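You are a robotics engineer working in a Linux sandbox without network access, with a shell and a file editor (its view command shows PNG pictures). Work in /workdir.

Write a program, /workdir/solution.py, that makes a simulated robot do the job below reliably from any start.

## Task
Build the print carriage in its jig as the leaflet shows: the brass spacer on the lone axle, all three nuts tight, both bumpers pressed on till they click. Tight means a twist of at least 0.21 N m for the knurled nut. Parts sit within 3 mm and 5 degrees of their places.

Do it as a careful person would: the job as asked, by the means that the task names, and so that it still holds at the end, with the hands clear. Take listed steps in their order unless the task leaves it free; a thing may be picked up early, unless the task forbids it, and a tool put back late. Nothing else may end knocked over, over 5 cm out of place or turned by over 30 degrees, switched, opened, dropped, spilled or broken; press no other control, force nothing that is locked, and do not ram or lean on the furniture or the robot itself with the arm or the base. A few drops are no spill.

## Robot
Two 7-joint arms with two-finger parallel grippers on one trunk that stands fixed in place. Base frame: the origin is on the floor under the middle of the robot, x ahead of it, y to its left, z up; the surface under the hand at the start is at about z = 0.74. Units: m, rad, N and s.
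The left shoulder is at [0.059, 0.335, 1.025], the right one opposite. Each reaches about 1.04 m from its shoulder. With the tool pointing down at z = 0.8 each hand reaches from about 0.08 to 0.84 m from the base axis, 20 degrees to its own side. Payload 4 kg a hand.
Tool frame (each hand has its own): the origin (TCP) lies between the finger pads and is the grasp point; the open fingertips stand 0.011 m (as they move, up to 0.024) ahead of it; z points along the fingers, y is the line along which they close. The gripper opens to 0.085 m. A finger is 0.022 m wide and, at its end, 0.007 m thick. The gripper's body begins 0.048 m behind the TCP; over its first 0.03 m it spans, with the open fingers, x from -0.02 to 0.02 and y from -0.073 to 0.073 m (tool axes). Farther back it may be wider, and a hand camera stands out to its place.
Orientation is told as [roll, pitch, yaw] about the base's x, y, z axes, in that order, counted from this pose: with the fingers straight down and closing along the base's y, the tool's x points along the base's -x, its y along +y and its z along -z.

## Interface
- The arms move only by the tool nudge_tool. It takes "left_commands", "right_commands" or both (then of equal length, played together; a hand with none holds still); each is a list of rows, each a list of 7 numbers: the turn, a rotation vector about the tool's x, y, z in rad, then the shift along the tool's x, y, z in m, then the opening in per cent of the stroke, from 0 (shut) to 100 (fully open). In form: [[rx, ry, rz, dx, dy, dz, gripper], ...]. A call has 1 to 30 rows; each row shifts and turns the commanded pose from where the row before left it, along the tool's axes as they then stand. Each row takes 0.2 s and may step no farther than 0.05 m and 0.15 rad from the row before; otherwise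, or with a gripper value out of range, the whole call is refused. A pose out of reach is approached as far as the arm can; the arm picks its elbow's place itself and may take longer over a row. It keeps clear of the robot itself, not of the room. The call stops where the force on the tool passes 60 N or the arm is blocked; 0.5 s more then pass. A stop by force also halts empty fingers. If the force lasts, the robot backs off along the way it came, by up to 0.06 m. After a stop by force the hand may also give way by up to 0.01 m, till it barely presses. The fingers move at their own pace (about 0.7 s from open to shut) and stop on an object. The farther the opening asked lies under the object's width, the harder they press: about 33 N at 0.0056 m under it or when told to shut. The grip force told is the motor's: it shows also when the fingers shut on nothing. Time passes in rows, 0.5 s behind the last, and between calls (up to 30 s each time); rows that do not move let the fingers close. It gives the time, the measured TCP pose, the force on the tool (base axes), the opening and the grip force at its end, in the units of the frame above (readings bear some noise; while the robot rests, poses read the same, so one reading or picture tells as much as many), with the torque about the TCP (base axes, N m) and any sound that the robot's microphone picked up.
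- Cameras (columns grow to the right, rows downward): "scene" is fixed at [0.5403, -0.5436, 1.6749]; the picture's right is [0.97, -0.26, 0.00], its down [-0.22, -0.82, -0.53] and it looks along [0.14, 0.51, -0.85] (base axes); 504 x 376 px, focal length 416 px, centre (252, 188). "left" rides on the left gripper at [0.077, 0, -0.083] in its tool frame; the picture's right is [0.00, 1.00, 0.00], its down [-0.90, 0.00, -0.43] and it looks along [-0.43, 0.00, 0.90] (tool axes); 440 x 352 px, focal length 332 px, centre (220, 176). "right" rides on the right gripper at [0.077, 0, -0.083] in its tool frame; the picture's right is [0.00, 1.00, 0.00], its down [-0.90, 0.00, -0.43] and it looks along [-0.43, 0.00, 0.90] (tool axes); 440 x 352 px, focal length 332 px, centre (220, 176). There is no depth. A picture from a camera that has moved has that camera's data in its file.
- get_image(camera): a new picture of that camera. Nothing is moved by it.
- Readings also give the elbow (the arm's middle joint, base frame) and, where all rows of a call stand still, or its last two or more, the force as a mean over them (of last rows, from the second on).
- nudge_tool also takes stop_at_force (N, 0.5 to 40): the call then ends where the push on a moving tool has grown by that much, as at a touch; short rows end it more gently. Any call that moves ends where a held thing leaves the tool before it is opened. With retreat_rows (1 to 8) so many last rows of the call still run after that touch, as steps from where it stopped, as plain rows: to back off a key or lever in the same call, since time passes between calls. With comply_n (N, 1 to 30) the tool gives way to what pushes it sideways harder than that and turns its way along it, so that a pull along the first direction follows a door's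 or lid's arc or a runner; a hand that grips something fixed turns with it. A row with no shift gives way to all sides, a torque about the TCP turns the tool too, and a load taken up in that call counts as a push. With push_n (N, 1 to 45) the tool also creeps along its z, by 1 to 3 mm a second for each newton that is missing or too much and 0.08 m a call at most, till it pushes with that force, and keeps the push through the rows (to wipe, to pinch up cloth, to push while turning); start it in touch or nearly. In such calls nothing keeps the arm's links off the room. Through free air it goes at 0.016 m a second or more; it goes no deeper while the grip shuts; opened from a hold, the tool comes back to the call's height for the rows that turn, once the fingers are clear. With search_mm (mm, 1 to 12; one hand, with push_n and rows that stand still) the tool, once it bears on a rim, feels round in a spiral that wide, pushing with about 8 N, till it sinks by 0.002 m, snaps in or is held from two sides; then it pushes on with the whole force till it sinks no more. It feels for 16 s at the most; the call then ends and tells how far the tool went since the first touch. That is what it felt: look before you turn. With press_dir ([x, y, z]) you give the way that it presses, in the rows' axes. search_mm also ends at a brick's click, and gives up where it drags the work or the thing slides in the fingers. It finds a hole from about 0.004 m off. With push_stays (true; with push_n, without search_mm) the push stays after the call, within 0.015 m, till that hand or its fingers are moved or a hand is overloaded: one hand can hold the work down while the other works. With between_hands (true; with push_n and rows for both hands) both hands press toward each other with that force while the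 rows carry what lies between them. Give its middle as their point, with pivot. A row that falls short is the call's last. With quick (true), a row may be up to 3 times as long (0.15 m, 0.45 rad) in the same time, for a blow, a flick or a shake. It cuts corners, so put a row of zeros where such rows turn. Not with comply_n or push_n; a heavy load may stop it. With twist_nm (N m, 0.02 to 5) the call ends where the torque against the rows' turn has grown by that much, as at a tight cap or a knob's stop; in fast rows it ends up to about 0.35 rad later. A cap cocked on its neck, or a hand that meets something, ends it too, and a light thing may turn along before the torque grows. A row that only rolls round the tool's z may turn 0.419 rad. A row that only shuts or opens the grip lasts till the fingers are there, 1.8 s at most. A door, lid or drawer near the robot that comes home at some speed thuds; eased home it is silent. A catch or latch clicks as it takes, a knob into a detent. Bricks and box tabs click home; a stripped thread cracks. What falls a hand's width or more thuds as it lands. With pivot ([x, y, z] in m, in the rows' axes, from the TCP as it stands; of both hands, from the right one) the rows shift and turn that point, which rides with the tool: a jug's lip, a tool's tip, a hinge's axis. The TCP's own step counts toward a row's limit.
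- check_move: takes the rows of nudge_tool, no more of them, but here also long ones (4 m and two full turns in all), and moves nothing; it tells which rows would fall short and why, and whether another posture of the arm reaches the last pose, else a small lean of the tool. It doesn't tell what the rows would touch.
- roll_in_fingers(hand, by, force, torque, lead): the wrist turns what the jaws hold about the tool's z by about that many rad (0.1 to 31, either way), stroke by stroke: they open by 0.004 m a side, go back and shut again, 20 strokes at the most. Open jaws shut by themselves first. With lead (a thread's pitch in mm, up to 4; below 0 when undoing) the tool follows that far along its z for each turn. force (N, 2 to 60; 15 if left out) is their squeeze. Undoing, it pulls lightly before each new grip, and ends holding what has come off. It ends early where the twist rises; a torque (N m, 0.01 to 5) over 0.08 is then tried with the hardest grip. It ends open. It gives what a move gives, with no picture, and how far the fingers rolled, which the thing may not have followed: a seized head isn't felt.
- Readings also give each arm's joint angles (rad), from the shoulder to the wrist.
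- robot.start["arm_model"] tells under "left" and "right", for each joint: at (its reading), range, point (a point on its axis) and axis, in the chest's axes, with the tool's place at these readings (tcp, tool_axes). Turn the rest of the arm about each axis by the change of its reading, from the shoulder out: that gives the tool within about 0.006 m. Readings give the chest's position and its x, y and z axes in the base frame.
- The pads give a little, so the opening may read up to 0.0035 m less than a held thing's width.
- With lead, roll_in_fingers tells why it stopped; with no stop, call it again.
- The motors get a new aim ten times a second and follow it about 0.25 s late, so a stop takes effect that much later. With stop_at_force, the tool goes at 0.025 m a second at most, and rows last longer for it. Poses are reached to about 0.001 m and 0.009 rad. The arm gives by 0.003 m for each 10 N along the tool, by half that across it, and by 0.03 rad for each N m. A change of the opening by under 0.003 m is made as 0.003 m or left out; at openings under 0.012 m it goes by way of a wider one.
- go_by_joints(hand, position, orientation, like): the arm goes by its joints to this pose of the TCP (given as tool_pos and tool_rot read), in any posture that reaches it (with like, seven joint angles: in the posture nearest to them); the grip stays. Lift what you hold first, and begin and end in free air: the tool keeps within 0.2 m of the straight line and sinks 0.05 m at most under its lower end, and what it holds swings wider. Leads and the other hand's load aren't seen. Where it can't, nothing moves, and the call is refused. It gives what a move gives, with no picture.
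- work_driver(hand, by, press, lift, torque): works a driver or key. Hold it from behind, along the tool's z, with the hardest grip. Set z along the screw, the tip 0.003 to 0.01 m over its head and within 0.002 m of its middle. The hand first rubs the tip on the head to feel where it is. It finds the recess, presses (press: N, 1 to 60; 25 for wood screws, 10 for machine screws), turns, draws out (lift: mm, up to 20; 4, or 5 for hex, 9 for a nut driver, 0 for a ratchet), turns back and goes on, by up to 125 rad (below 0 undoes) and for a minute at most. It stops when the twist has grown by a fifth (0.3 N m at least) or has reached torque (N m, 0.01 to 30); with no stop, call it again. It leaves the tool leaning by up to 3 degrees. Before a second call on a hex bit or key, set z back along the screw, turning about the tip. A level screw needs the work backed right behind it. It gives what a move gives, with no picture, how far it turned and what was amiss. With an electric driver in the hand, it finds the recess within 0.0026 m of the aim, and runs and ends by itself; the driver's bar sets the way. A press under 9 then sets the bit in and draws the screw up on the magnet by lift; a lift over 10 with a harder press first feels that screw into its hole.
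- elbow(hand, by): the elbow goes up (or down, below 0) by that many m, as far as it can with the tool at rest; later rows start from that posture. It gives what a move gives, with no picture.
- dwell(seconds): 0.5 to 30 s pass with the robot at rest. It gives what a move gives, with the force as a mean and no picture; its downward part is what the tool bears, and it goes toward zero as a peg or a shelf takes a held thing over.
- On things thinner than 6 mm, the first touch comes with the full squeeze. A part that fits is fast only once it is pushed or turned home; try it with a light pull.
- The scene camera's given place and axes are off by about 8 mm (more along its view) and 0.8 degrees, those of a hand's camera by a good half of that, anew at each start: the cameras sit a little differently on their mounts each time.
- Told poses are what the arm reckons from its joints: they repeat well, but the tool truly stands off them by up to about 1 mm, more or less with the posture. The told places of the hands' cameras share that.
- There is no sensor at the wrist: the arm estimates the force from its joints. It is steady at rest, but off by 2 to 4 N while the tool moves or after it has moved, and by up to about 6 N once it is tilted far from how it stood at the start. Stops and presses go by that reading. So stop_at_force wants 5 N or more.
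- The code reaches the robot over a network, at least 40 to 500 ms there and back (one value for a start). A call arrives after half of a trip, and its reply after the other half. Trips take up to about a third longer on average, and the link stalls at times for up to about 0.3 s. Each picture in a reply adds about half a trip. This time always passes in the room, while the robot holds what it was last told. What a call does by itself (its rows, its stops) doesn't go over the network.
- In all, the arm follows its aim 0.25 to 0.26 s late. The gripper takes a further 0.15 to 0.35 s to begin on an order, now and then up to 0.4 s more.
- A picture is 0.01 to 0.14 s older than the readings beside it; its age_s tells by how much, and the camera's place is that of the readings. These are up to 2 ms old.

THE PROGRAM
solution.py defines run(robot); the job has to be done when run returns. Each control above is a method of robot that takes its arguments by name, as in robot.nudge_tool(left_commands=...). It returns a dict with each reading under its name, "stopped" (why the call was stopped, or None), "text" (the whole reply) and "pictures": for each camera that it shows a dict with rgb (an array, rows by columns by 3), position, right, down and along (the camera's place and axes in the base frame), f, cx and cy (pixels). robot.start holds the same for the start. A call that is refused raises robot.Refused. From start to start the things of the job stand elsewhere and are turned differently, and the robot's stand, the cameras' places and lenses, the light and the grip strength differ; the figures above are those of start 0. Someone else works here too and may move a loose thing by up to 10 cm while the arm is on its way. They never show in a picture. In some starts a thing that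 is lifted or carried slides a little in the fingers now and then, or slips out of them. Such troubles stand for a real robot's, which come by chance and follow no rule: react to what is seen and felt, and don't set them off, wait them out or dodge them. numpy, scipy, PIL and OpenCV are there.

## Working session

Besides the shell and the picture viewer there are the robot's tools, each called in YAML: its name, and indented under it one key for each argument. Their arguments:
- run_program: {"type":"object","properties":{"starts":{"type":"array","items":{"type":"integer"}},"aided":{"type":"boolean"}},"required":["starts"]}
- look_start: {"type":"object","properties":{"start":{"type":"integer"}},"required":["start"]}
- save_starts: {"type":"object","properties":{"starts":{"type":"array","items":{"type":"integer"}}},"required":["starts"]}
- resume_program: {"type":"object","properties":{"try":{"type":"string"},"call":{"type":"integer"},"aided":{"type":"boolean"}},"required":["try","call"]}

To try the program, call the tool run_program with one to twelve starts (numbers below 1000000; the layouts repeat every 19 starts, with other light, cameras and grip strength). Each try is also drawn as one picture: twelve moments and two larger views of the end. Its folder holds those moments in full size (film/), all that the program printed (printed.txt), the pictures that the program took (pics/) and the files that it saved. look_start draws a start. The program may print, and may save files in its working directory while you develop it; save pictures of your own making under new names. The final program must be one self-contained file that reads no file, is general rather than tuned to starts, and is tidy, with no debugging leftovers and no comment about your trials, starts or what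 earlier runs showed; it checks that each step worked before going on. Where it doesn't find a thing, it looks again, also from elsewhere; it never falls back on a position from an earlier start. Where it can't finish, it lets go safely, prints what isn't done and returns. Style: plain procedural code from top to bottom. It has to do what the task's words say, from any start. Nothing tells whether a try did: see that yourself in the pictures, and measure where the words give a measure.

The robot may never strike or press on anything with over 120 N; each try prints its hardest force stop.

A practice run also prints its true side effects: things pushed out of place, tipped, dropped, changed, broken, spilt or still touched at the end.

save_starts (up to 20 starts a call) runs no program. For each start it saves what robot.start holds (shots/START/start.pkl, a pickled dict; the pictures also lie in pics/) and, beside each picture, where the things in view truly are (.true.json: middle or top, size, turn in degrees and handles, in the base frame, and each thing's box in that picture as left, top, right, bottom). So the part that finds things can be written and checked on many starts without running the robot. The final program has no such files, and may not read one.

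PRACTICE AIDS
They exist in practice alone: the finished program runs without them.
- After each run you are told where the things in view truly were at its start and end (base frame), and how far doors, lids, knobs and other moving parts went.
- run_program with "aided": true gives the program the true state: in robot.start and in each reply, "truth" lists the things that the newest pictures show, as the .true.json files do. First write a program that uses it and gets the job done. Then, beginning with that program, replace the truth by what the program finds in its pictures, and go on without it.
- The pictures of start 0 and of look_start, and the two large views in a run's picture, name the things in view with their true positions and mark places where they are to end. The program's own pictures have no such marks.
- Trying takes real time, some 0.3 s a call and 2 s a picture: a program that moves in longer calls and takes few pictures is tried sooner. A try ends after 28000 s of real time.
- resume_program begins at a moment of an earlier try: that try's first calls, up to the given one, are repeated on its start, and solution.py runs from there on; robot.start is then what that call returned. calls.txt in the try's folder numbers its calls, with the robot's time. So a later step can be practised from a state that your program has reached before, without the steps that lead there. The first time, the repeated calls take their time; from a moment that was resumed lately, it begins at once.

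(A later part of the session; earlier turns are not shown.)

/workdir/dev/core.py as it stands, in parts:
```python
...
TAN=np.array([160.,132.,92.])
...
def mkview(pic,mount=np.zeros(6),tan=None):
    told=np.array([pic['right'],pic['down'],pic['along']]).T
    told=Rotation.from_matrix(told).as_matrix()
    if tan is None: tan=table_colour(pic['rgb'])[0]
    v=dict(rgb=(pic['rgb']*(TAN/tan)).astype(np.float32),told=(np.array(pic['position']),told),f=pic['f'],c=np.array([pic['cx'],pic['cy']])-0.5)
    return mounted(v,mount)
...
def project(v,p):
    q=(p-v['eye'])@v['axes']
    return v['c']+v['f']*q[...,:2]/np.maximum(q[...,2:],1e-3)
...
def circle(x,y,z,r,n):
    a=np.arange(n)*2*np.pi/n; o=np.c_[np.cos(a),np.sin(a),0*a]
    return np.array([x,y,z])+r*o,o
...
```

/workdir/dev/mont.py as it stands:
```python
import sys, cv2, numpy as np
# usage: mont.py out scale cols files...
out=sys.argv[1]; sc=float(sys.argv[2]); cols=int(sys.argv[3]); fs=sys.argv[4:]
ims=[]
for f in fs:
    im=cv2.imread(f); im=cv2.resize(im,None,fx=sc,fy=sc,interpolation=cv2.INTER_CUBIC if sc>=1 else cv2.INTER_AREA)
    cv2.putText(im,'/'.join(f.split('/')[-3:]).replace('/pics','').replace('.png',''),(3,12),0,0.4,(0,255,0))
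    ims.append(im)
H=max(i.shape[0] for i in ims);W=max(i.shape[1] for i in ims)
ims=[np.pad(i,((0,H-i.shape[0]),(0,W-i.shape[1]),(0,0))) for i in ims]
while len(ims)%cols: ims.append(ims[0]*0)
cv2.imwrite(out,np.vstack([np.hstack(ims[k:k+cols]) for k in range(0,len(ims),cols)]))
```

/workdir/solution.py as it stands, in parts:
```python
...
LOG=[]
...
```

```bash
cd /workdir && python -c "
import pickle,numpy as np
for s in range(19):
    d=pickle.load(open(f'shots/{s}/start.pkl','rb'))
    print(s,d['left_tool_pos'],d['left_tool_rot'][2],d['left_joint angles'],'|',d['right_tool_pos'],d['right_tool_rot'][2],d['right_joint angles'],d['chest position'],np.round(d['pictures']['scene']['position'],2),d['pictures']['left']['f'],d['pictures']['right']['f'])
"; python dev/mont.py dev/a.png 0.75 5 $(for s in $(seq 0 18); do echo shots/$s/pics/000_scene.png; done)
```

```text
0 [0.5075, 0.1933, 0.9971] -0.001 [-0.134, 0.508, -0.681, 1.468, 0.325, 1.281, 2.566] | [0.4161, -0.1953, 1.0887] 0.005 [-0.499, 0.386, -1.243, 1.513, 0.368, 1.504, 2.4] [0.0, 0.0001, 1.0247] [ 0.54 -0.54  1.67] 332.0 332.0
1 [0.4055, 0.2181, 1.0871] 0.002 [-0.211, 0.168, -0.621, 1.576, 0.099, 1.429, 2.721] | [0.5285, -0.1254, 1.0276] 0.0 [0.065, 0.578, -0.632, 1.236, 0.332, 1.429, 2.48] [-0.0001, 0.0, 1.0247] [0.16 0.62 1.53] 332.0 332.0
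2 [0.4236, 0.1784, 1.0624] 0.0 [-0.103, 0.265, -0.648, 1.555, 0.162, 1.375, 2.583] | [0.4248, -0.1747, 1.0946] 0.004 [-0.192, 0.288, -0.803, 1.454, 0.206, 1.487, 2.536] [0.0001, 0.0001, 1.0247] [ 0.33 -0.6   1.52] 332.0 332.0
3 [0.4526, 0.0829, 1.0902] -0.003 [0.328, 0.393, -0.368, 1.251, 0.14, 1.522, 2.468] | [0.4626, -0.286, 1.0612] -0.002 [-0.731, 0.597, -1.438, 1.515, 0.592, 1.541, 2.442] [-0.0, -0.0, 1.0249] [0.43 0.71 1.45] 332.0 332.0
4 [0.5309, 0.1167, 1.0116] -0.002 [0.11, 0.588, -0.571, 1.251, 0.309, 1.386, 2.485] | [0.485, -0.2447, 0.9973] -0.002 [-0.435, 0.517, -0.977, 1.58, 0.442, 1.283, 2.529] [0.0001, -0.0001, 1.025] [0.27 0.96 1.56] 332.0 332.0
5 [0.4371, 0.1436, 1.0979] 0.0 [0.077, 0.302, -0.536, 1.379, 0.152, 1.503, 2.539] | [0.5238, -0.3457, 0.9932] -0.002 [-0.684, 0.681, -1.166, 1.484, 0.63, 1.389, 2.628] [0.0002, 0.0, 1.0247] [0.23 0.69 1.52] 332.0 332.0
6 [0.4421, 0.1269, 1.0988] 0.0 [0.129, 0.33, -0.522, 1.335, 0.162, 1.518, 2.505] | [0.5196, -0.2933, 1.0262] 0.0 [-0.529, 0.581, -1.042, 1.421, 0.499, 1.421, 2.628] [0.0001, 0.0001, 1.0248] [0.03 1.05 1.6 ] 332.0 332.0
7 [0.4494, 0.0987, 1.0358] 0.0 [0.236, 0.394, -0.443, 1.44, 0.171, 1.344, 2.454] | [0.5516, -0.3492, 1.0142] 0.0 [0.489, 0.564, 0.911, 1.382, -0.442, 1.405, -2.724] [0.0, 0.0, 1.0248] [-0.18  0.22  1.42] 332.0 332.0
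8 [0.4998, 0.4042, 1.0619] -0.002 [0.22, 0.349, 0.569, 1.424, -0.188, 1.421, -2.791] | [0.5256, -0.1375, 1.0081] 0.002 [0.017, 0.579, -0.661, 1.311, 0.354, 1.367, 2.473] [0.0001, 0.0, 1.0248] [0.33 0.15 1.86] 332.0 332.0
9 [0.4883, 0.2385, 1.0636] 0.0 [-0.15, 0.356, -0.524, 1.415, 0.178, 1.417, 2.77] | [0.4913, -0.2327, 1.0085] -0.002 [-0.436, 0.564, -1.073, 1.525, 0.503, 1.351, 2.459] [0.0, 0.0, 1.025] [0.52 1.03 1.65] 332.0 332.0
10 [0.4791, 0.2564, 1.0647] 0.0 [-0.424, 0.405, -0.892, 1.447, 0.314, 1.438, 2.672] | [0.4369, -0.1442, 1.0713] -0.002 [-0.038, 0.34, -0.703, 1.449, 0.22, 1.433, 2.473] [-0.0001, -0.0, 1.0248] [ 0.13 -0.71  1.42] 332.0 332.0
11 [0.4209, 0.3444, 1.0842] -0.003 [-1.021, 0.602, -1.67, 1.581, 0.602, 1.618, 2.508] | [0.374, -0.0368, 1.025] 0.0 [0.674, 0.314, -0.101, 1.552, 0.033, 1.278, 2.361] [-0.0, -0.0, 1.0248] [0.52 0.79 1.51] 332.0 332.0
12 [0.4136, 0.2017, 1.0947] 0.0 [0.028, 0.171, -0.384, 1.527, 0.066, 1.452, 2.726] | [0.4386, -0.1382, 1.0619] 0.0 [-0.035, 0.36, -0.721, 1.461, 0.237, 1.41, 2.449] [-0.0, 0.0001, 1.0249] [0.49 0.59 1.62] 332.0 332.0
13 [0.4922, 0.2301, 1.0334] 0.0 [-0.302, 0.452, -0.813, 1.466, 0.33, 1.365, 2.615] | [0.5179, -0.1617, 1.0108] 0.002 [-0.075, 0.553, -0.721, 1.367, 0.36, 1.353, 2.496] [0.0001, -0.0001, 1.0248] [0.19 0.77 1.36] 332.0 332.0
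14 [0.4869, 0.24, 1.0056] -0.002 [-0.298, 0.44, -0.745, 1.557, 0.307, 1.267, 2.649] | [0.5229, -0.1477, 0.9958] 0.002 [-0.037, 0.586, -0.71, 1.363, 0.379, 1.328, 2.463] [0.0001, 0.0001, 1.0249] [0.43 0.7  1.6 ] 332.0 332.0
15 [0.4417, 0.1279, 1.0553] 0.0 [0.157, 0.335, -0.464, 1.461, 0.15, 1.381, 2.515] | [0.4186, -0.1905, 1.0829] -0.002 [-0.262, 0.265, -0.826, 1.522, 0.195, 1.44, 2.569] [0.0001, -0.0, 1.0249] [ 0.3  -0.7   1.45] 332.0 332.0
16 [0.4885, 0.3916, 1.0625] -0.002 [0.314, 0.328, 0.653, 1.466, -0.201, 1.417, -2.796] | [0.4564, -0.058, 1.0115] 0.0 [0.393, 0.461, -0.326, 1.4, 0.148, 1.304, 2.417] [0.0001, -0.0001, 1.0249] [0.13 1.22 1.61] 332.0 332.0
17 [0.4439, 0.3128, 1.0445] -0.002 [-0.654, 0.314, -0.93, 1.625, 0.26, 1.332, 2.829] | [0.3739, -0.0393, 1.0455] 0.0 [0.656, 0.298, -0.119, 1.506, 0.035, 1.339, 2.363] [0.0001, -0.0, 1.0247] [0.19 1.04 1.73] 332.0 332.0
18 [0.4803, 0.2543, 1.0009] 0.0 [-0.148, 0.361, -0.452, 1.604, 0.166, 1.213, 2.806] | [0.5133, -0.1767, 0.9967] 0.002 [-0.169, 0.576, -0.831, 1.428, 0.428, 1.325, 2.457] [-0.0001, 0.0, 1.0247] [0.25 0.81 1.42] 332.0 332.0
```

View /workdir/dev/a.png

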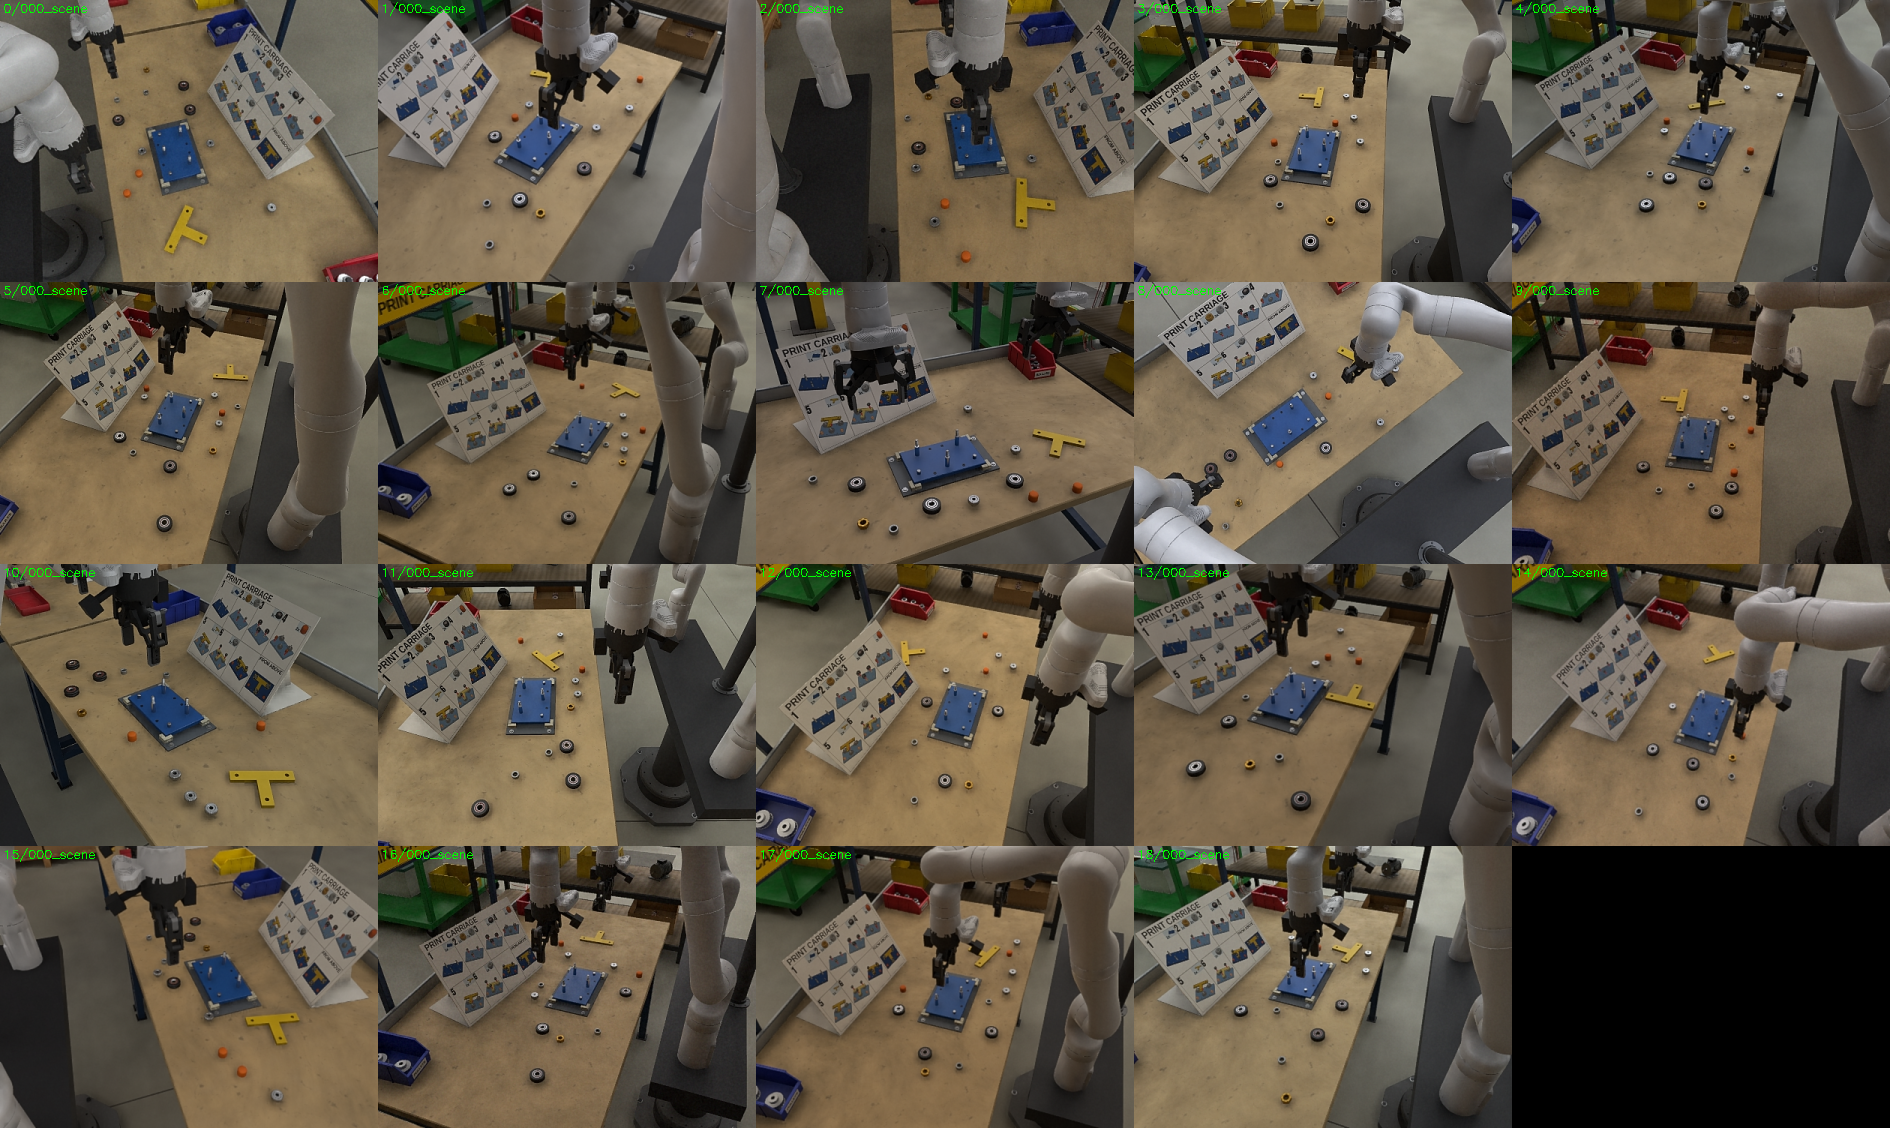

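```bash
cd /workdir && cat > dev/t_hand.py <<'E'
import pickle,sys; sys.path.insert(0,'dev')
from core import *
out=[]
for s,h in ((2,'right'),(1,'left'),(10,'right'),(15,'right'),(13,'left'),(17,'left')):
    d=pickle.load(open(f'shots/{s}/start.pkl','rb')); v=mkview(d['pictures']['scene'],tan=TAN)
    p=np.array(d[h+'_tool_pos']); im=cv2.resize(d['pictures']['scene']['rgb'],None,fx=3,fy=3,interpolation=cv2.INTER_CUBIC)
    im=(255*(im/255.)**0.6).astype(np.uint8)
    for x in np.arange(-.12,.121,.02):
        for z in np.arange(0,.201,.02):
            u=(project(v,p+[x,0,z])+.5)*3; cv2.circle(im,tuple(u.astype(int).tolist()),2,(255,0,0) if abs(x)<1e-6 or abs(z-.1)<1e-6 else (0,255,0),-1)
    u=((project(v,p+[0,0,.09])+.5)*3).astype(int); im=np.pad(im,((300,300),(300,300),(0,0)))
    out.append(im[u[1]+50:u[1]+550,u[0]:u[0]+600])
cv2.imwrite('dev/a.png',np.vstack([np.hstack(out[:3]),np.hstack(out[3:])])[:,:,::-1])
E
python dev/t_hand.py
```

```text
(no output)
```

View /workdir/dev/a.png

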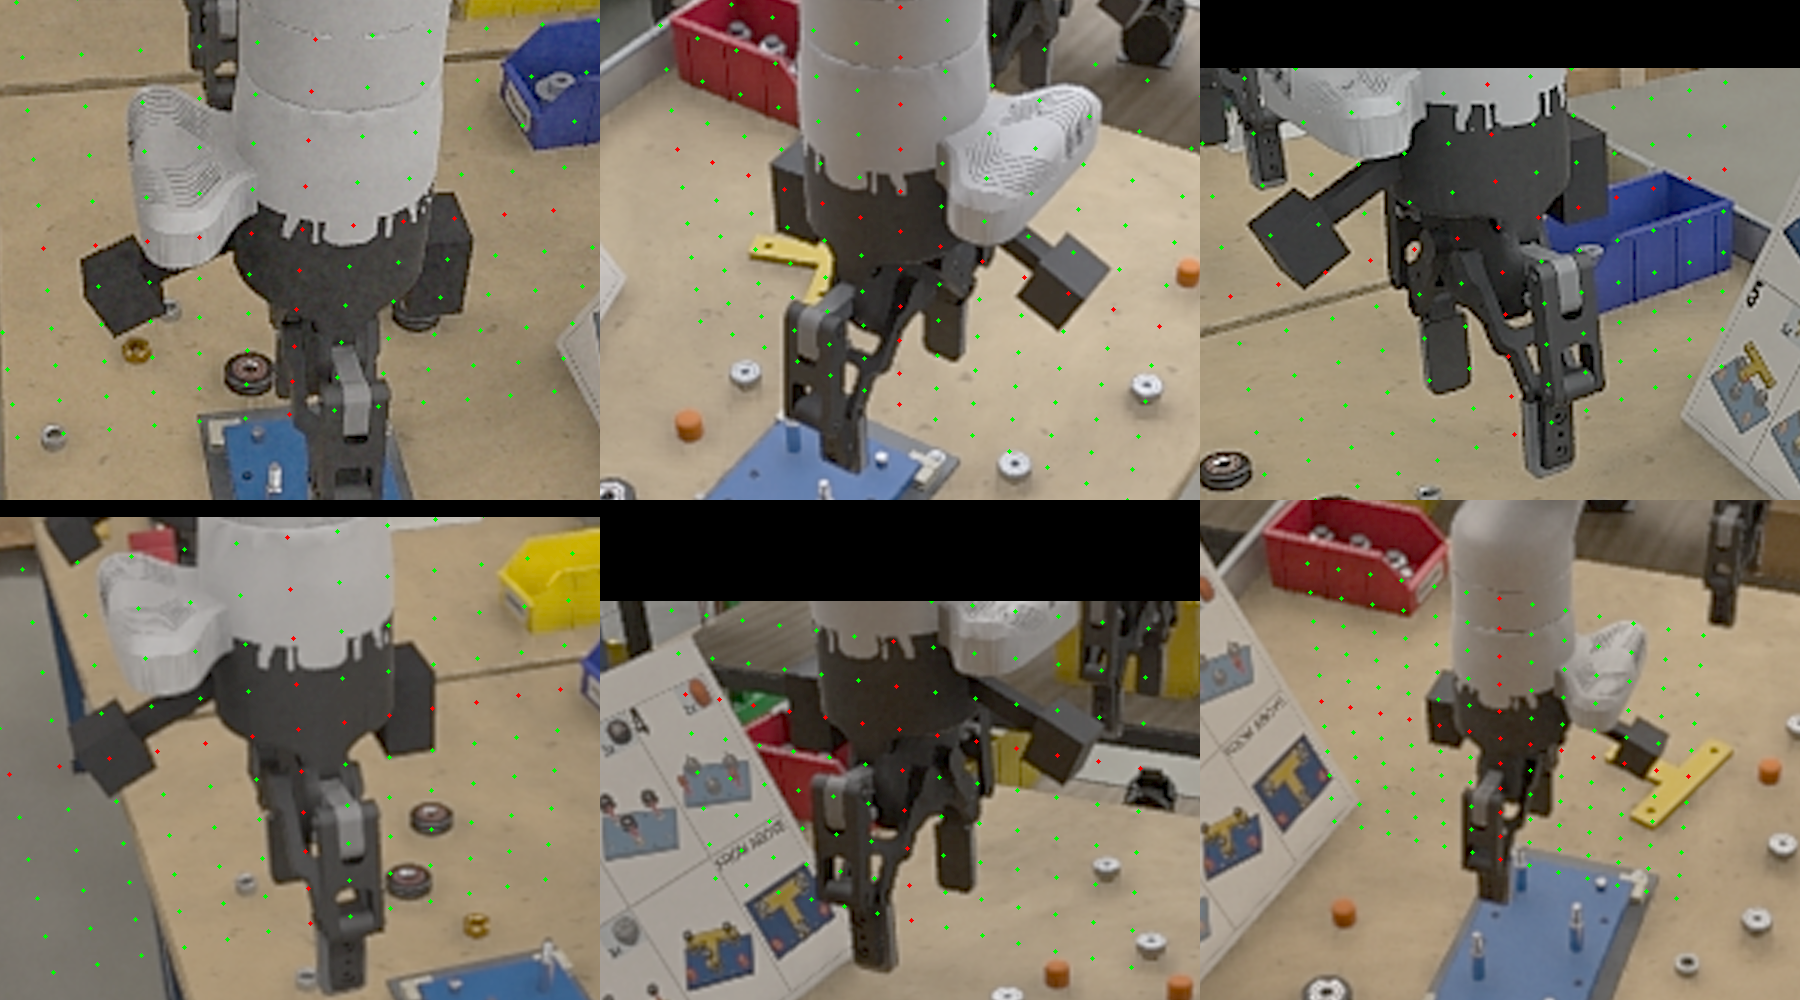

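```bash
cd /workdir
mkdir -p src && cat > dev/collect.py <<'E'
import numpy as np, pickle
from scipy.spatial.transform import Rotation
DOWN=np.diag([-1.0,1.0,-1.0]); SIDE={'left':1,'right':-1}
S={}; AIM={}; LOG=[]
def rotation(p): return Rotation.from_euler('ZY',[p[3],-p[4]]).as_matrix()@DOWN
def shoulder(h): return np.array([.06,.33*SIDE[h],1.0247])
def move(h,goal):
    goal=np.array(goal,float); d=goal-AIM[h]; n=int(max(1,np.ceil(np.linalg.norm(d[:3])/.045),np.ceil((abs(d[3])+abs(d[4]))/.145)))
    P=np.linspace(AIM[h],goal,n+1)
    rows=[[*Rotation.from_matrix(rotation(a).T@rotation(b)).as_rotvec().tolist(),*(rotation(a).T@(b-a)[:3]).tolist(),100] for a,b in zip(P,P[1:])]+[[0]*6+[100]]
    for k in range(0,len(rows),30): S['r']=S['robot'].nudge_tool(**{h+'_commands':rows[k:k+30]})
    AIM[h]=goal; r=S['r']
    print(h,np.round(goal,3),np.round((r[h+'_tool_pos']-goal[:3])*1000,1),r[h+'_tool_rot'],r[h+'_joint angles'],r['stopped'],r['clock'])
def polar(h,r,a,z,tw):
    s=SIDE[h]; return np.r_[shoulder(h)[:2]+r*np.array([np.cos(a),s*np.sin(a)]),z,s*(a+tw),0]
def home(h):
    p=polar(h,.34,.35,1.0,.6)
    S['r']=r=S['robot'].go_by_joints(hand=h,position=p[:3].tolist(),orientation=[0,0,p[3]],like=[-.6,.15,-.4,1.95,.1,1.05,2.2]); AIM[h]=p
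    print('home',h,r[h+'_tool_pos'],r[h+'_tool_rot'],r[h+'_joint angles'],r['clock'])
def shot(h,tag):
    r=S['robot'].get_image(camera=h); LOG.append(dict(tag=tag,hand=h,pic=r['pictures'][h],truth=r.get('truth')))
def run(robot):
    S['robot']=robot
    for h in SIDE: home(h)
    shot('scene','scene')
    T=LOG[0]['truth']; C=np.array([t for t in T if t['name']=='carriage plate'][0]['centre'][:2])
    for h,s in SIDE.items():
        for r,a in ((.3,.15),(.36,-.75),(.58,-.62),(.56,-.1),(.54,.3)):
            move(h,polar(h,r,a,.98,.25)); shot(h,'survey')
        d=C-shoulder(h)[:2]; L=np.linalg.norm(d); a=np.arctan2(d[1],d[0])*s
        for dr,da,z,tw in ((-.02,-.04,.93,.3),(-.02,.04,.87,.3),(0,0,.89,1.8),(0,0,.89,3.2)):
            move(h,polar(h,min(L+dr,.68),a+da,z,tw)); shot(h,'cal')
        move(h,polar(h,.34,.35,1.0,.6))
    pickle.dump(dict(log=LOG,truth=robot.start['truth']),open('log.pkl','wb'))
    print('\n'*3000)
E
cp dev/collect.py solution.py
```

```text
(no output)
```

run_program:
  starts: [0,7,12,16,21,28,34,48]
  aided: true

```text
start 0: the program crashed; ended at 5 s after 3 calls; force stops 0; side effects: none; picture: runs/009_start0/film.png
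truly, at the start (base frame, m): round wheel spacer middle [0.598, 0.277, 0.746], turned -155.0 degrees; guide wheel middle [0.748, 0.269, 0.747], turned 178.0 degrees; round wheel spacer middle [0.483, 0.271, 0.746], turned -159.0 degrees; guide wheel middle [0.475, 0.174, 0.747], turned -142.0 degrees; hex wheel spacer middle [0.624, 0.396, 0.746], turned -141.0 degrees; guide wheel middle [0.739, 0.147, 0.747], turned 34.0 degrees; wheel yoke middle [0.615, -0.295, 0.745], turned 50.0 degrees; knurled nut middle [0.766, -0.017, 0.749], turned 80.0 degrees; knurled nut middle [0.533, 0.017, 0.749], turned -54.0 degrees; knurled nut middle [0.876, -0.289, 0.749], turned 56.0 degrees; end bumper middle [0.456, -0.119, 0.75], turned -20.0 degrees; end bumper middle [0.506, -0.061, 0.75], turned -159.0 degrees; carriage plate middle [0.64, -0.02, 0.783], turned -90.0 degrees
truly, at the end (base frame, m): round wheel spacer middle [0.598, 0.277, 0.746], turned -155.0 degrees; guide wheel middle [0.748, 0.269, 0.747], turned 178.0 degrees; round wheel spacer middle [0.483, 0.271, 0.746], turned -159.0 degrees; guide wheel middle [0.475, 0.174, 0.747], turned -142.0 degrees; hex wheel spacer middle [0.624, 0.396, 0.746], turned -141.0 degrees; guide wheel middle [0.739, 0.147, 0.747], turned 34.0 degrees; wheel yoke middle [0.615, -0.295, 0.745], turned 50.0 degrees; knurled nut middle [0.766, -0.017, 0.749], turned 80.0 degrees; knurled nut middle [0.533, 0.017, 0.749], turned -54.0 degrees; knurled nut middle [0.876, -0.289, 0.749], turned 56.0 degrees; end bumper middle [0.456, -0.119, 0.75], turned -20.0 degrees; end bumper middle [0.506, -0.061, 0.75], turned -159.0 degrees
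home left [0.3793, 0.4472, 1.0001] [-0.002, -0.003, 0.946] [-0.726, 0.152, -0.426, 1.866, 0.072, 1.134, 2.47] 2.4
home right [0.3788, -0.4468, 0.9997] [0.003, -0.002, -0.948] [-0.785, 0.159, -0.492, 1.866, 0.08, 1.134, 2.457] 5.0
Traceback (most recent call last):
  File "solution.py", line 26, in run
    T=LOG[0]['truth']; C=np.array([t for t in T if t['name']=='carriage plate'][0]['centre'][:2])
                                  ~~~~~~~~~~~~~~~~~~~~~~~~~~~~~~~~~~~~~~~~~~~~~^^^
IndexError: list index out of range

start 7: the program crashed; ended at 19 s after 3 calls; force stops 0; side effects: none; picture: runs/009_start7/film.png
truly, at the start (base frame, m): round wheel spacer middle [0.602, 0.259, 0.746], turned 132.0 degrees; guide wheel middle [0.404, -0.213, 0.747], turned 169.0 degrees; round wheel spacer middle [0.374, 0.113, 0.746], turned 136.0 degrees; guide wheel middle [0.406, 0.011, 0.747], turned 2.0 degrees; hex wheel spacer middle [0.416, 0.171, 0.746], turned 19.0 degrees; guide wheel middle [0.544, 0.159, 0.747], turned -153.0 degrees; wheel yoke middle [0.483, -0.4, 0.745], turned -134.0 degrees; knurled nut middle [0.38, -0.086, 0.749], turned -49.0 degrees; knurled nut middle [0.504, -0.276, 0.749], turned 29.0 degrees; knurled nut middle [0.741, -0.241, 0.749], turned -143.0 degrees; end bumper middle [0.339, -0.225, 0.75], turned 137.0 degrees; end bumper middle [0.322, -0.343, 0.75], turned 81.0 degrees; carriage plate middle [0.54, -0.07, 0.783], turned -90.0 degrees
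truly, at the end (base frame, m): round wheel spacer middle [0.602, 0.259, 0.746], turned 132.0 degrees; guide wheel middle [0.404, -0.213, 0.747], turned 169.0 degrees; round wheel spacer middle [0.374, 0.113, 0.746], turned 136.0 degrees; guide wheel middle [0.406, 0.011, 0.747], turned 2.0 degrees; hex wheel spacer middle [0.416, 0.171, 0.746], turned 19.0 degrees; guide wheel middle [0.544, 0.159, 0.747], turned -153.0 degrees; wheel yoke middle [0.483, -0.4, 0.745], turned -134.0 degrees; knurled nut middle [0.38, -0.086, 0.749], turned -49.0 degrees; knurled nut middle [0.504, -0.276, 0.749], turned 29.0 degrees; knurled nut middle [0.741, -0.241, 0.749], turned -143.0 degrees; end bumper middle [0.339, -0.225, 0.75], turned 137.0 degrees; end bumper middle [0.322, -0.343, 0.75], turned 81.0 degrees
home left [0.3792, 0.4465, 0.9997] [-0.002, 0.0, 0.955] [-0.759, 0.157, -0.464, 1.864, 0.075, 1.138, 2.456] 3.4
home right [0.3796, -0.4472, 1.0002] [0.0, 0.005, -0.949] [-0.775, 0.164, -0.482, 1.857, 0.08, 1.143, 2.457] 19.1
Traceback (most recent call last):
  File "solution.py", line 26, in run
    T=LOG[0]['truth']; C=np.array([t for t in T if t['name']=='carriage plate'][0]['centre'][:2])
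                                  ~~~~~~~~~~~~~~~~~~~~~~~~~~~~~~~~~~~~~~~~~~~~~^^^
IndexError: list index out of range

start 12: the program crashed; ended at 6 s after 3 calls; force stops 0; side effects: none; picture: runs/009_start12/film.png
truly, at the start (base frame, m): round wheel spacer middle [0.677, 0.335, 0.746], turned 165.0 degrees; guide wheel middle [0.506, -0.065, 0.747], turned 124.0 degrees; round wheel spacer middle [0.749, 0.15, 0.746], turned -134.0 degrees; guide wheel middle [0.609, 0.249, 0.747], turned 78.0 degrees; hex wheel spacer middle [0.535, 0.239, 0.746], turned -77.0 degrees; guide wheel middle [0.769, -0.025, 0.747], turned 170.0 degrees; wheel yoke middle [0.917, -0.264, 0.745], turned -64.0 degrees; knurled nut middle [0.748, -0.197, 0.749], turned -55.0 degrees; knurled nut middle [0.563, -0.349, 0.749], turned -174.0 degrees; knurled nut middle [0.493, -0.303, 0.749], turned 13.0 degrees; end bumper middle [0.594, -0.247, 0.75], turned -51.0 degrees; end bumper middle [0.647, -0.462, 0.75], turned 116.0 degrees; carriage plate middle [0.64, -0.02, 0.783], turned -90.0 degrees
truly, at the end (base frame, m): round wheel spacer middle [0.677, 0.335, 0.746], turned 165.0 degrees; guide wheel middle [0.506, -0.065, 0.747], turned 124.0 degrees; round wheel spacer middle [0.749, 0.15, 0.746], turned -134.0 degrees; guide wheel middle [0.609, 0.249, 0.747], turned 78.0 degrees; hex wheel spacer middle [0.535, 0.239, 0.746], turned -77.0 degrees; guide wheel middle [0.769, -0.025, 0.747], turned 170.0 degrees; wheel yoke middle [0.917, -0.264, 0.745], turned -64.0 degrees; knurled nut middle [0.748, -0.197, 0.749], turned -55.0 degrees; knurled nut middle [0.563, -0.349, 0.749], turned -174.0 degrees; knurled nut middle [0.493,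 -0.303, 0.749], turned 13.0 degrees; end bumper middle [0.594, -0.247, 0.75], turned -51.0 degrees; end bumper middle [0.647, -0.462, 0.75], turned 116.0 degrees
home left [0.3788, 0.4468, 1.0003] [0.0, 0.003, 0.949] [-0.766, 0.161, -0.473, 1.861, 0.077, 1.143, 2.459] 2.8
home right [0.3788, -0.4468, 1.0002] [0.0, 0.001, -0.946] [-0.728, 0.155, -0.426, 1.862, 0.068, 1.14, 2.471] 5.4
Traceback (most recent call last):
  File "solution.py", line 26, in run
    T=LOG[0]['truth']; C=np.array([t for t in T if t['name']=='carriage plate'][0]['centre'][:2])
                                  ~~~~~~~~~~~~~~~~~~~~~~~~~~~~~~~~~~~~~~~~~~~~~^^^
IndexError: list index out of range

start 16: the program ran to its end; ended at 71 s after 41 calls; force stops 0; side effects: none; picture: runs/009_start16/film.png
truly, at the start (base frame, m): round wheel spacer middle [0.626, 0.158, 0.746], turned 153.0 degrees; guide wheel middle [0.321, 0.094, 0.747], turned 113.0 degrees; round wheel spacer middle [0.357, 0.326, 0.746], turned -38.0 degrees; guide wheel middle [0.466, 0.555, 0.747], turned 158.0 degrees; hex wheel spacer middle [0.458, 0.396, 0.746], turned -179.0 degrees; guide wheel middle [0.528, 0.373, 0.747], turned -56.0 degrees; wheel yoke middle [0.528, -0.264, 0.745], turned 2.0 degrees; knurled nut middle [0.62, 0.229, 0.749], turned -130.0 degrees; knurled nut middle [0.404, -0.051, 0.749], turned 39.0 degrees; knurled nut middle [0.601, -0.067, 0.749], turned -52.0 degrees; end bumper middle [0.298, -0.03, 0.75], turned -152.0 degrees; end bumper middle [0.663, -0.148, 0.75], turned 179.0 degrees; carriage plate middle [0.49, 0.13, 0.783], turned -90.0 degrees; leaflet middle [0.808, 0.219, 0.873], turned -101.0 degrees
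truly, at the end (base frame, m): round wheel spacer middle [0.626, 0.158, 0.746], turned 153.0 degrees; guide wheel middle [0.321, 0.094, 0.747], turned 113.0 degrees; round wheel spacer middle [0.357, 0.326, 0.746], turned -38.0 degrees; guide wheel middle [0.466, 0.555, 0.747], turned 158.0 degrees; hex wheel spacer middle [0.458, 0.396, 0.746], turned -179.0 degrees; guide wheel middle [0.528, 0.373, 0.747], turned -56.0 degrees; wheel yoke middle [0.528, -0.264, 0.745], turned 2.0 degrees; knurled nut middle [0.62, 0.229, 0.749], turned -130.0 degrees; knurled nut middle [0.404, -0.051, 0.749], turned 39.0 degrees; end bumper middle [0.298, -0.03, 0.75], turned -152.0 degrees; end bumper middle [0.663, -0.148, 0.75], turned 179.0 degrees; carriage plate middle [0.49, 0.13, 0.783], turned -90.0 degrees

start 21: the program crashed; ended at 5 s after 3 calls; force stops 0; side effects: none; picture: runs/009_start21/film.png
truly, at the start (base frame, m): round wheel spacer middle [0.293, 0.2, 0.746], turned -144.0 degrees; guide wheel middle [0.618, 0.315, 0.747], turned 17.0 degrees; round wheel spacer middle [0.403, 0.347, 0.746], turned -66.0 degrees; guide wheel middle [0.32, 0.068, 0.747], turned -80.0 degrees; hex wheel spacer middle [0.369, 0.297, 0.746], turned 107.0 degrees; guide wheel middle [0.461, 0.253, 0.747], turned 140.0 degrees; wheel yoke middle [0.61, -0.16, 0.745], turned 75.0 degrees; knurled nut middle [0.64, -0.019, 0.749], turned 102.0 degrees; knurled nut middle [0.307, -0.01, 0.749], turned -16.0 degrees; knurled nut middle [0.343, -0.184, 0.749], turned -27.0 degrees; end bumper middle [0.407, -0.28, 0.75], turned -56.0 degrees; end bumper middle [0.375, -0.132, 0.75], turned 0.0 degrees; carriage plate middle [0.49, 0.08, 0.783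], turned -90.0 degrees
truly, at the end (base frame, m): round wheel spacer middle [0.293, 0.2, 0.746], turned -144.0 degrees; guide wheel middle [0.618, 0.315, 0.747], turned 17.0 degrees; round wheel spacer middle [0.403, 0.347, 0.746], turned -66.0 degrees; guide wheel middle [0.32, 0.068, 0.747], turned -80.0 degrees; hex wheel spacer middle [0.369, 0.297, 0.746], turned 107.0 degrees; guide wheel middle [0.461, 0.253, 0.747], turned 140.0 degrees; wheel yoke middle [0.61, -0.16, 0.745], turned 75.0 degrees; knurled nut middle [0.64, -0.019, 0.749], turned 102.0 degrees; knurled nut middle [0.307, -0.01, 0.749], turned -16.0 degrees; knurled nut middle [0.343, -0.184, 0.749], turned -27.0 degrees; end bumper middle [0.407, -0.28, 0.75], turned -56.0 degrees; end bumper middle [0.375, -0.132, 0.75], turned 0.0 degrees
home left [0.3794, 0.4463, 1.0005] [0.002, 0.002, 0.948] [-0.775, 0.162, -0.487, 1.859, 0.084, 1.143, 2.452] 2.6
home right [0.3793, -0.4469, 1.0001] [0.0, 0.002, -0.949] [-0.784, 0.162, -0.494, 1.861, 0.082, 1.14, 2.452] 4.8
Traceback (most recent call last):
  File "solution.py", line 26, in run
    T=LOG[0]['truth']; C=np.array([t for t in T if t['name']=='carriage plate'][0]['centre'][:2])
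                                  ~~~~~~~~~~~~~~~~~~~~~~~~~~~~~~~~~~~~~~~~~~~~~^^^
IndexError: list index out of range

start 28: the program crashed; ended at 6 s after 3 calls; force stops 0; side effects: none; picture: runs/009_start28/film.png
truly, at the start (base frame, m): round wheel spacer middle [0.762, 0.27, 0.746], turned 168.0 degrees; guide wheel middle [0.835, 0.182, 0.747], turned 25.0 degrees; round wheel spacer middle [0.668, 0.237, 0.746], turned -84.0 degrees; guide wheel middle [0.581, 0.322, 0.747], turned 132.0 degrees; hex wheel spacer middle [0.56, 0.036, 0.746], turned 106.0 degrees; guide wheel middle [0.545, 0.225, 0.747], turned -102.0 degrees; wheel yoke middle [0.815, -0.2, 0.745], turned 93.0 degrees; knurled nut middle [0.576, -0.109, 0.749], turned 172.0 degrees; knurled nut middle [0.606, -0.158, 0.749], turned -79.0 degrees; knurled nut middle [0.529, -0.248, 0.749], turned -156.0 degrees; end bumper middle [0.543, 0.163, 0.75], turned -154.0 degrees; end bumper middle [0.5, -0.055, 0.75], turned -112.0 degrees; carriage plate middle [0.69, 0.03, 0.783], turned -90.0 degrees
truly, at the end (base frame, m): round wheel spacer middle [0.762, 0.27, 0.746], turned 168.0 degrees; guide wheel middle [0.835, 0.182, 0.747], turned 25.0 degrees; round wheel spacer middle [0.668, 0.237, 0.746], turned -84.0 degrees; guide wheel middle [0.581, 0.322, 0.747], turned 132.0 degrees; hex wheel spacer middle [0.56, 0.036, 0.746], turned 106.0 degrees; guide wheel middle [0.545, 0.225, 0.747], turned -102.0 degrees; wheel yoke middle [0.815, -0.2, 0.745], turned 93.0 degrees; knurled nut middle [0.576, -0.109, 0.749], turned 172.0 degrees; knurled nut middle [0.606, -0.158, 0.749], turned -79.0 degrees; knurled nut middle [0.529, -0.248, 0.749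], turned -156.0 degrees; end bumper middle [0.543, 0.163, 0.75], turned -154.0 degrees; end bumper middle [0.5, -0.055, 0.75], turned -112.0 degrees
home left [0.3793, 0.4467, 0.9998] [-0.003, 0.0, 0.953] [-0.777, 0.159, -0.483, 1.864, 0.079, 1.136, 2.456] 2.5
home right [0.3795, -0.4472, 0.9999] [-0.002, 0.004, -0.95] [-0.752, 0.161, -0.456, 1.859, 0.077, 1.143, 2.461] 5.5
Traceback (most recent call last):
  File "solution.py", line 26, in run
    T=LOG[0]['truth']; C=np.array([t for t in T if t['name']=='carriage plate'][0]['centre'][:2])
                                  ~~~~~~~~~~~~~~~~~~~~~~~~~~~~~~~~~~~~~~~~~~~~~^^^
IndexError: list index out of range

start 34: the program crashed; ended at 5 s after 3 calls; force stops 0; side effects: none; picture: runs/009_start34/film.png
truly, at the start (base frame, m): round wheel spacer middle [0.482, 0.336, 0.746], turned -150.0 degrees; guide wheel middle [0.681, 0.39, 0.747], turned 129.0 degrees; round wheel spacer middle [0.499, 0.182, 0.746], turned -160.0 degrees; guide wheel middle [0.498, 0.067, 0.747], turned 179.0 degrees; hex wheel spacer middle [0.662, 0.211, 0.746], turned 9.0 degrees; guide wheel middle [0.625, 0.293, 0.747], turned -47.0 degrees; wheel yoke middle [0.712, -0.2, 0.745], turned -11.0 degrees; knurled nut middle [0.551, -0.106, 0.749], turned 111.0 degrees; knurled nut middle [0.461, 0.125, 0.749], turned -97.0 degrees; knurled nut middle [0.612, -0.382, 0.749], turned 110.0 degrees; end bumper middle [0.565, -0.296, 0.75], turned 176.0 degrees; end bumper middle [0.542, -0.23, 0.75], turned 51.0 degrees; carriage plate middle [0.64, 0.03, 0.783], turned -90.0 degrees
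truly, at the end (base frame, m): round wheel spacer middle [0.482, 0.336, 0.746], turned -150.0 degrees; guide wheel middle [0.681, 0.39, 0.747], turned 129.0 degrees; round wheel spacer middle [0.499, 0.182, 0.746], turned -160.0 degrees; guide wheel middle [0.498, 0.067, 0.747], turned 179.0 degrees; hex wheel spacer middle [0.662, 0.211, 0.746], turned 9.0 degrees; guide wheel middle [0.625, 0.293, 0.747], turned -47.0 degrees; wheel yoke middle [0.712, -0.2, 0.745], turned -11.0 degrees; knurled nut middle [0.551, -0.106, 0.749], turned 111.0 degrees; knurled nut middle [0.461, 0.125, 0.749], turned -97.0 degrees; knurled nut middle [0.612, -0.382, 0.749], turned 110.0 degrees; end bumper middle [0.565, -0.296, 0.75], turned 176.0 degrees; end bumper middle [0.542, -0.23, 0.75], turned 51.0 degrees
home left [0.3795, 0.447, 1.0001] [0.0, 0.002, 0.953] [-0.775, 0.162, -0.485, 1.861, 0.082, 1.141, 2.45] 2.1
home right [0.3788, -0.4466, 0.9999] [-0.002, -0.002, -0.955] [-0.782, 0.159, -0.494, 1.864, 0.084, 1.138, 2.445] 4.3
Traceback (most recent call last):
  File "solution.py", line 26, in run
    T=LOG[0]['truth']; C=np.array([t for t in T if t['name']=='carriage plate'][0]['centre'][:2])
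                                  ~~~~~~~~~~~~~~~~~~~~~~~~~~~~~~~~~~~~~~~~~~~~~^^^
IndexError: list index out of range

start 48: the program crashed; ended at 6 s after 3 calls; force stops 0; side effects: none; picture: runs/009_start48/film.png
truly, at the start (base frame, m): round wheel spacer middle [0.597, 0.285, 0.746], turned -163.0 degrees; guide wheel middle [0.521, 0.302, 0.747], turned 69.0 degrees; round wheel spacer middle [0.697, 0.187, 0.746], turned 149.0 degrees; guide wheel middle [0.416, 0.273, 0.747], turned -152.0 degrees; hex wheel spacer middle [0.399, 0.16, 0.746], turned -82.0 degrees; guide wheel middle [0.478, 0.417, 0.747], turned -19.0 degrees; wheel yoke middle [0.621, -0.33, 0.745], turned -35.0 degrees; knurled nut middle [0.478, -0.186, 0.749], turned -162.0 degrees; knurled nut middle [0.485, -0.31, 0.749], turned 76.0 degrees; knurled nut middle [0.469, -0.259, 0.749], turned -99.0 degrees; end bumper middle [0.764, -0.171, 0.75], turned 165.0 degrees; end bumper middle [0.464, -0.011, 0.75], turned 162.0 degrees; carriage plate middle [0.59, 0.03, 0.783], turned -90.0 degrees
truly, at the end (base frame, m): round wheel spacer middle [0.597, 0.285, 0.746], turned -163.0 degrees; guide wheel middle [0.521, 0.302, 0.747], turned 69.0 degrees; round wheel spacer middle [0.697, 0.187, 0.746], turned 149.0 degrees; guide wheel middle [0.416, 0.273, 0.747], turned -152.0 degrees; hex wheel spacer middle [0.399, 0.16, 0.746], turned -82.0 degrees; guide wheel middle [0.478, 0.417, 0.747], turned -19.0 degrees; wheel yoke middle [0.621, -0.33, 0.745], turned -35.0 degrees; knurled nut middle [0.478, -0.186, 0.749], turned -162.0 degrees; knurled nut middle [0.485, -0.31, 0.749], turned 76.0 degrees; knurled nut middle [0.469, -0.259,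 0.749], turned -99.0 degrees; end bumper middle [0.764, -0.171, 0.75], turned 165.0 degrees; end bumper middle [0.464, -0.011, 0.75], turned 162.0 degrees
home left [0.3788, 0.4466, 1.0002] [0.004, 0.004, 0.953] [-0.764, 0.162, -0.475, 1.859, 0.082, 1.145, 2.45] 2.5
home right [0.3789, -0.4468, 1.0002] [0.002, 0.002, -0.951] [-0.826, 0.166, -0.541, 1.862, 0.091, 1.14, 2.443] 5.0
Traceback (most recent call last):
  File "solution.py", line 26, in run
    T=LOG[0]['truth']; C=np.array([t for t in T if t['name']=='carriage plate'][0]['centre'][:2])
                                  ~~~~~~~~~~~~~~~~~~~~~~~~~~~~~~~~~~~~~~~~~~~~~^^^
IndexError: list index out of range
```

```bash
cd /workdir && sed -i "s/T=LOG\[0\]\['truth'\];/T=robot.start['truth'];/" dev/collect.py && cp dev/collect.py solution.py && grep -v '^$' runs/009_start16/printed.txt
```

```text
home left [0.3793, 0.4467, 0.9999] [-0.001, 0.002, 0.949] [-0.749, 0.157, -0.45, 1.862, 0.072, 1.138, 2.466] 15.8
home right [0.3789, -0.4471, 1.0002] [0.002, 0.0, -0.953] [-0.744, 0.155, -0.445, 1.864, 0.072, 1.138, 2.463] 19.6
left [0.357 0.375 0.98  0.4   0.   ] [-0.3  0.4  0.2] [0.003, 0.002, 0.4] [-0.686, 0.094, -0.572, 2.007, 0.061, 1.059, 2.827] None 21.4
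left [ 0.323  0.085  0.98  -0.5    0.   ] [-0.3 -0.6  0. ] [-0.002, 0.002, -0.499] [0.002, 0.339, -0.969, 1.838, 0.307, 1.126, 2.562] None 23.7
left [ 0.532 -0.007  0.98  -0.37   0.   ] [ 0.2 -0.7  0.3] [0.002, 0.002, -0.374] [0.302, 0.812, -0.754, 1.028, 0.524, 1.475, 2.583] None 25.9
left [0.617 0.274 0.98  0.15  0.   ] [-0.2 -0.3  0.1] [-0.003, 0.002, 0.149] [-0.218, 0.738, -0.665, 1.133, 0.429, 1.405, 2.609] None 28.4
left [0.576 0.49  0.98  0.55  0.   ] [ 0.1 -0.1  0. ] [-0.004, -0.002, 0.546] [-0.609, 0.668, -0.586, 1.227, 0.358, 1.344, 2.639] None 30.6
left [ 0.464  0.122  0.93  -0.175  0.   ] [-0.8 -0.3 -0.2] [0.0, -0.002, -0.176] [-0.035, 0.59, -0.798, 1.642, 0.461, 1.107, 2.428] None 33.5
left [ 0.479  0.155  0.87  -0.095  0.   ] [-0.3  0.1 -0.6] [0.002, 0.004, -0.098] [-0.068, 0.668, -0.724, 1.723, 0.525, 0.958, 2.379] None 34.8
left [0.49  0.13  0.89  1.365 0.   ] [-0.1 -0.2 -0.4] [0.002, 0.0, 1.361] [0.202, 0.583, -0.354, 1.635, 0.232, 0.965, 1.143] None 38.0
left [0.49  0.13  0.89  2.765 0.   ] [-0.1 -0.  -0.4] [0.005, 0.0, 2.759] [0.431, 0.548, 0.003, 1.649, -0.009, 0.942, -0.042] None 41.0
left [0.379 0.447 1.    0.95  0.   ] [ 0.7  0.  -0.1] [0.0, -0.004, 0.946] [-0.998, 0.197, -0.759, 1.857, 0.15, 1.143, 2.381] None 44.6
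right [ 0.357 -0.375  0.98  -0.4    0.   ] [-0.   0.1  0.3] [-0.002, -0.002, -0.4] [-0.681, 0.091, -0.567, 2.009, 0.058, 1.056, 2.827] None 46.2
right [ 0.323 -0.085  0.98   0.5    0.   ] [-1.   0.8 -0.5] [0.002, 0.002, 0.505] [0.0, 0.34, -0.97, 1.841, 0.307, 1.124, 2.566] None 48.5
right [0.532 0.007 0.98  0.37  0.   ] [ 0.2  0.1 -0.4] [0.002, 0.0, 0.377] [0.297, 0.812, -0.757, 1.035, 0.524, 1.47, 2.585] None 50.7
right [ 0.617 -0.274  0.98  -0.15   0.   ] [-0.1 -0.2  0.1] [-0.002, 0.004, -0.146] [-0.216, 0.738, -0.665, 1.131, 0.435, 1.408, 2.611] None 53.2
right [ 0.576 -0.49   0.98  -0.55   0.   ] [ 0.1 -0.2  0.1] [0.003, 0.002, -0.548] [-0.609, 0.67, -0.586, 1.223, 0.356, 1.347, 2.639] None 55.2
right [0.458 0.132 0.93  0.559 0.   ] [-0.5  0.4  0.1] [-0.002, 0.0, 0.562] [0.56, 0.925, -0.773, 0.984, 0.6, 1.426, 2.515] None 59.2
right [0.494 0.098 0.87  0.479 0.   ] [-0.5 -0.6 -0.2] [-0.002, 0.0, 0.483] [0.471, 0.977, -0.738, 1.084, 0.621, 1.288, 2.485] None 60.6
right [ 0.49   0.13   0.89  -0.981  0.   ] [-0.   0.3  0.1] [0.0, 0.005, -0.979] [0.648, 0.935, -0.429, 0.951, 0.349, 1.314, 1.159] None 63.7
right [ 0.49   0.13   0.89  -2.381  0.   ] [-0.6 -0.4  0.1] [0.0, -0.002, -2.379] [0.766, 0.901, -0.126, 0.96, 0.101, 1.288, -0.11] None 66.7
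right [ 0.379 -0.447  1.    -0.95   0.   ] [ 1.7 -0.6  1.1] [0.005, 0.002, -0.948] [-1.124, 0.234, -0.922, 1.847, 0.199, 1.157, 2.328] None 70.6
```

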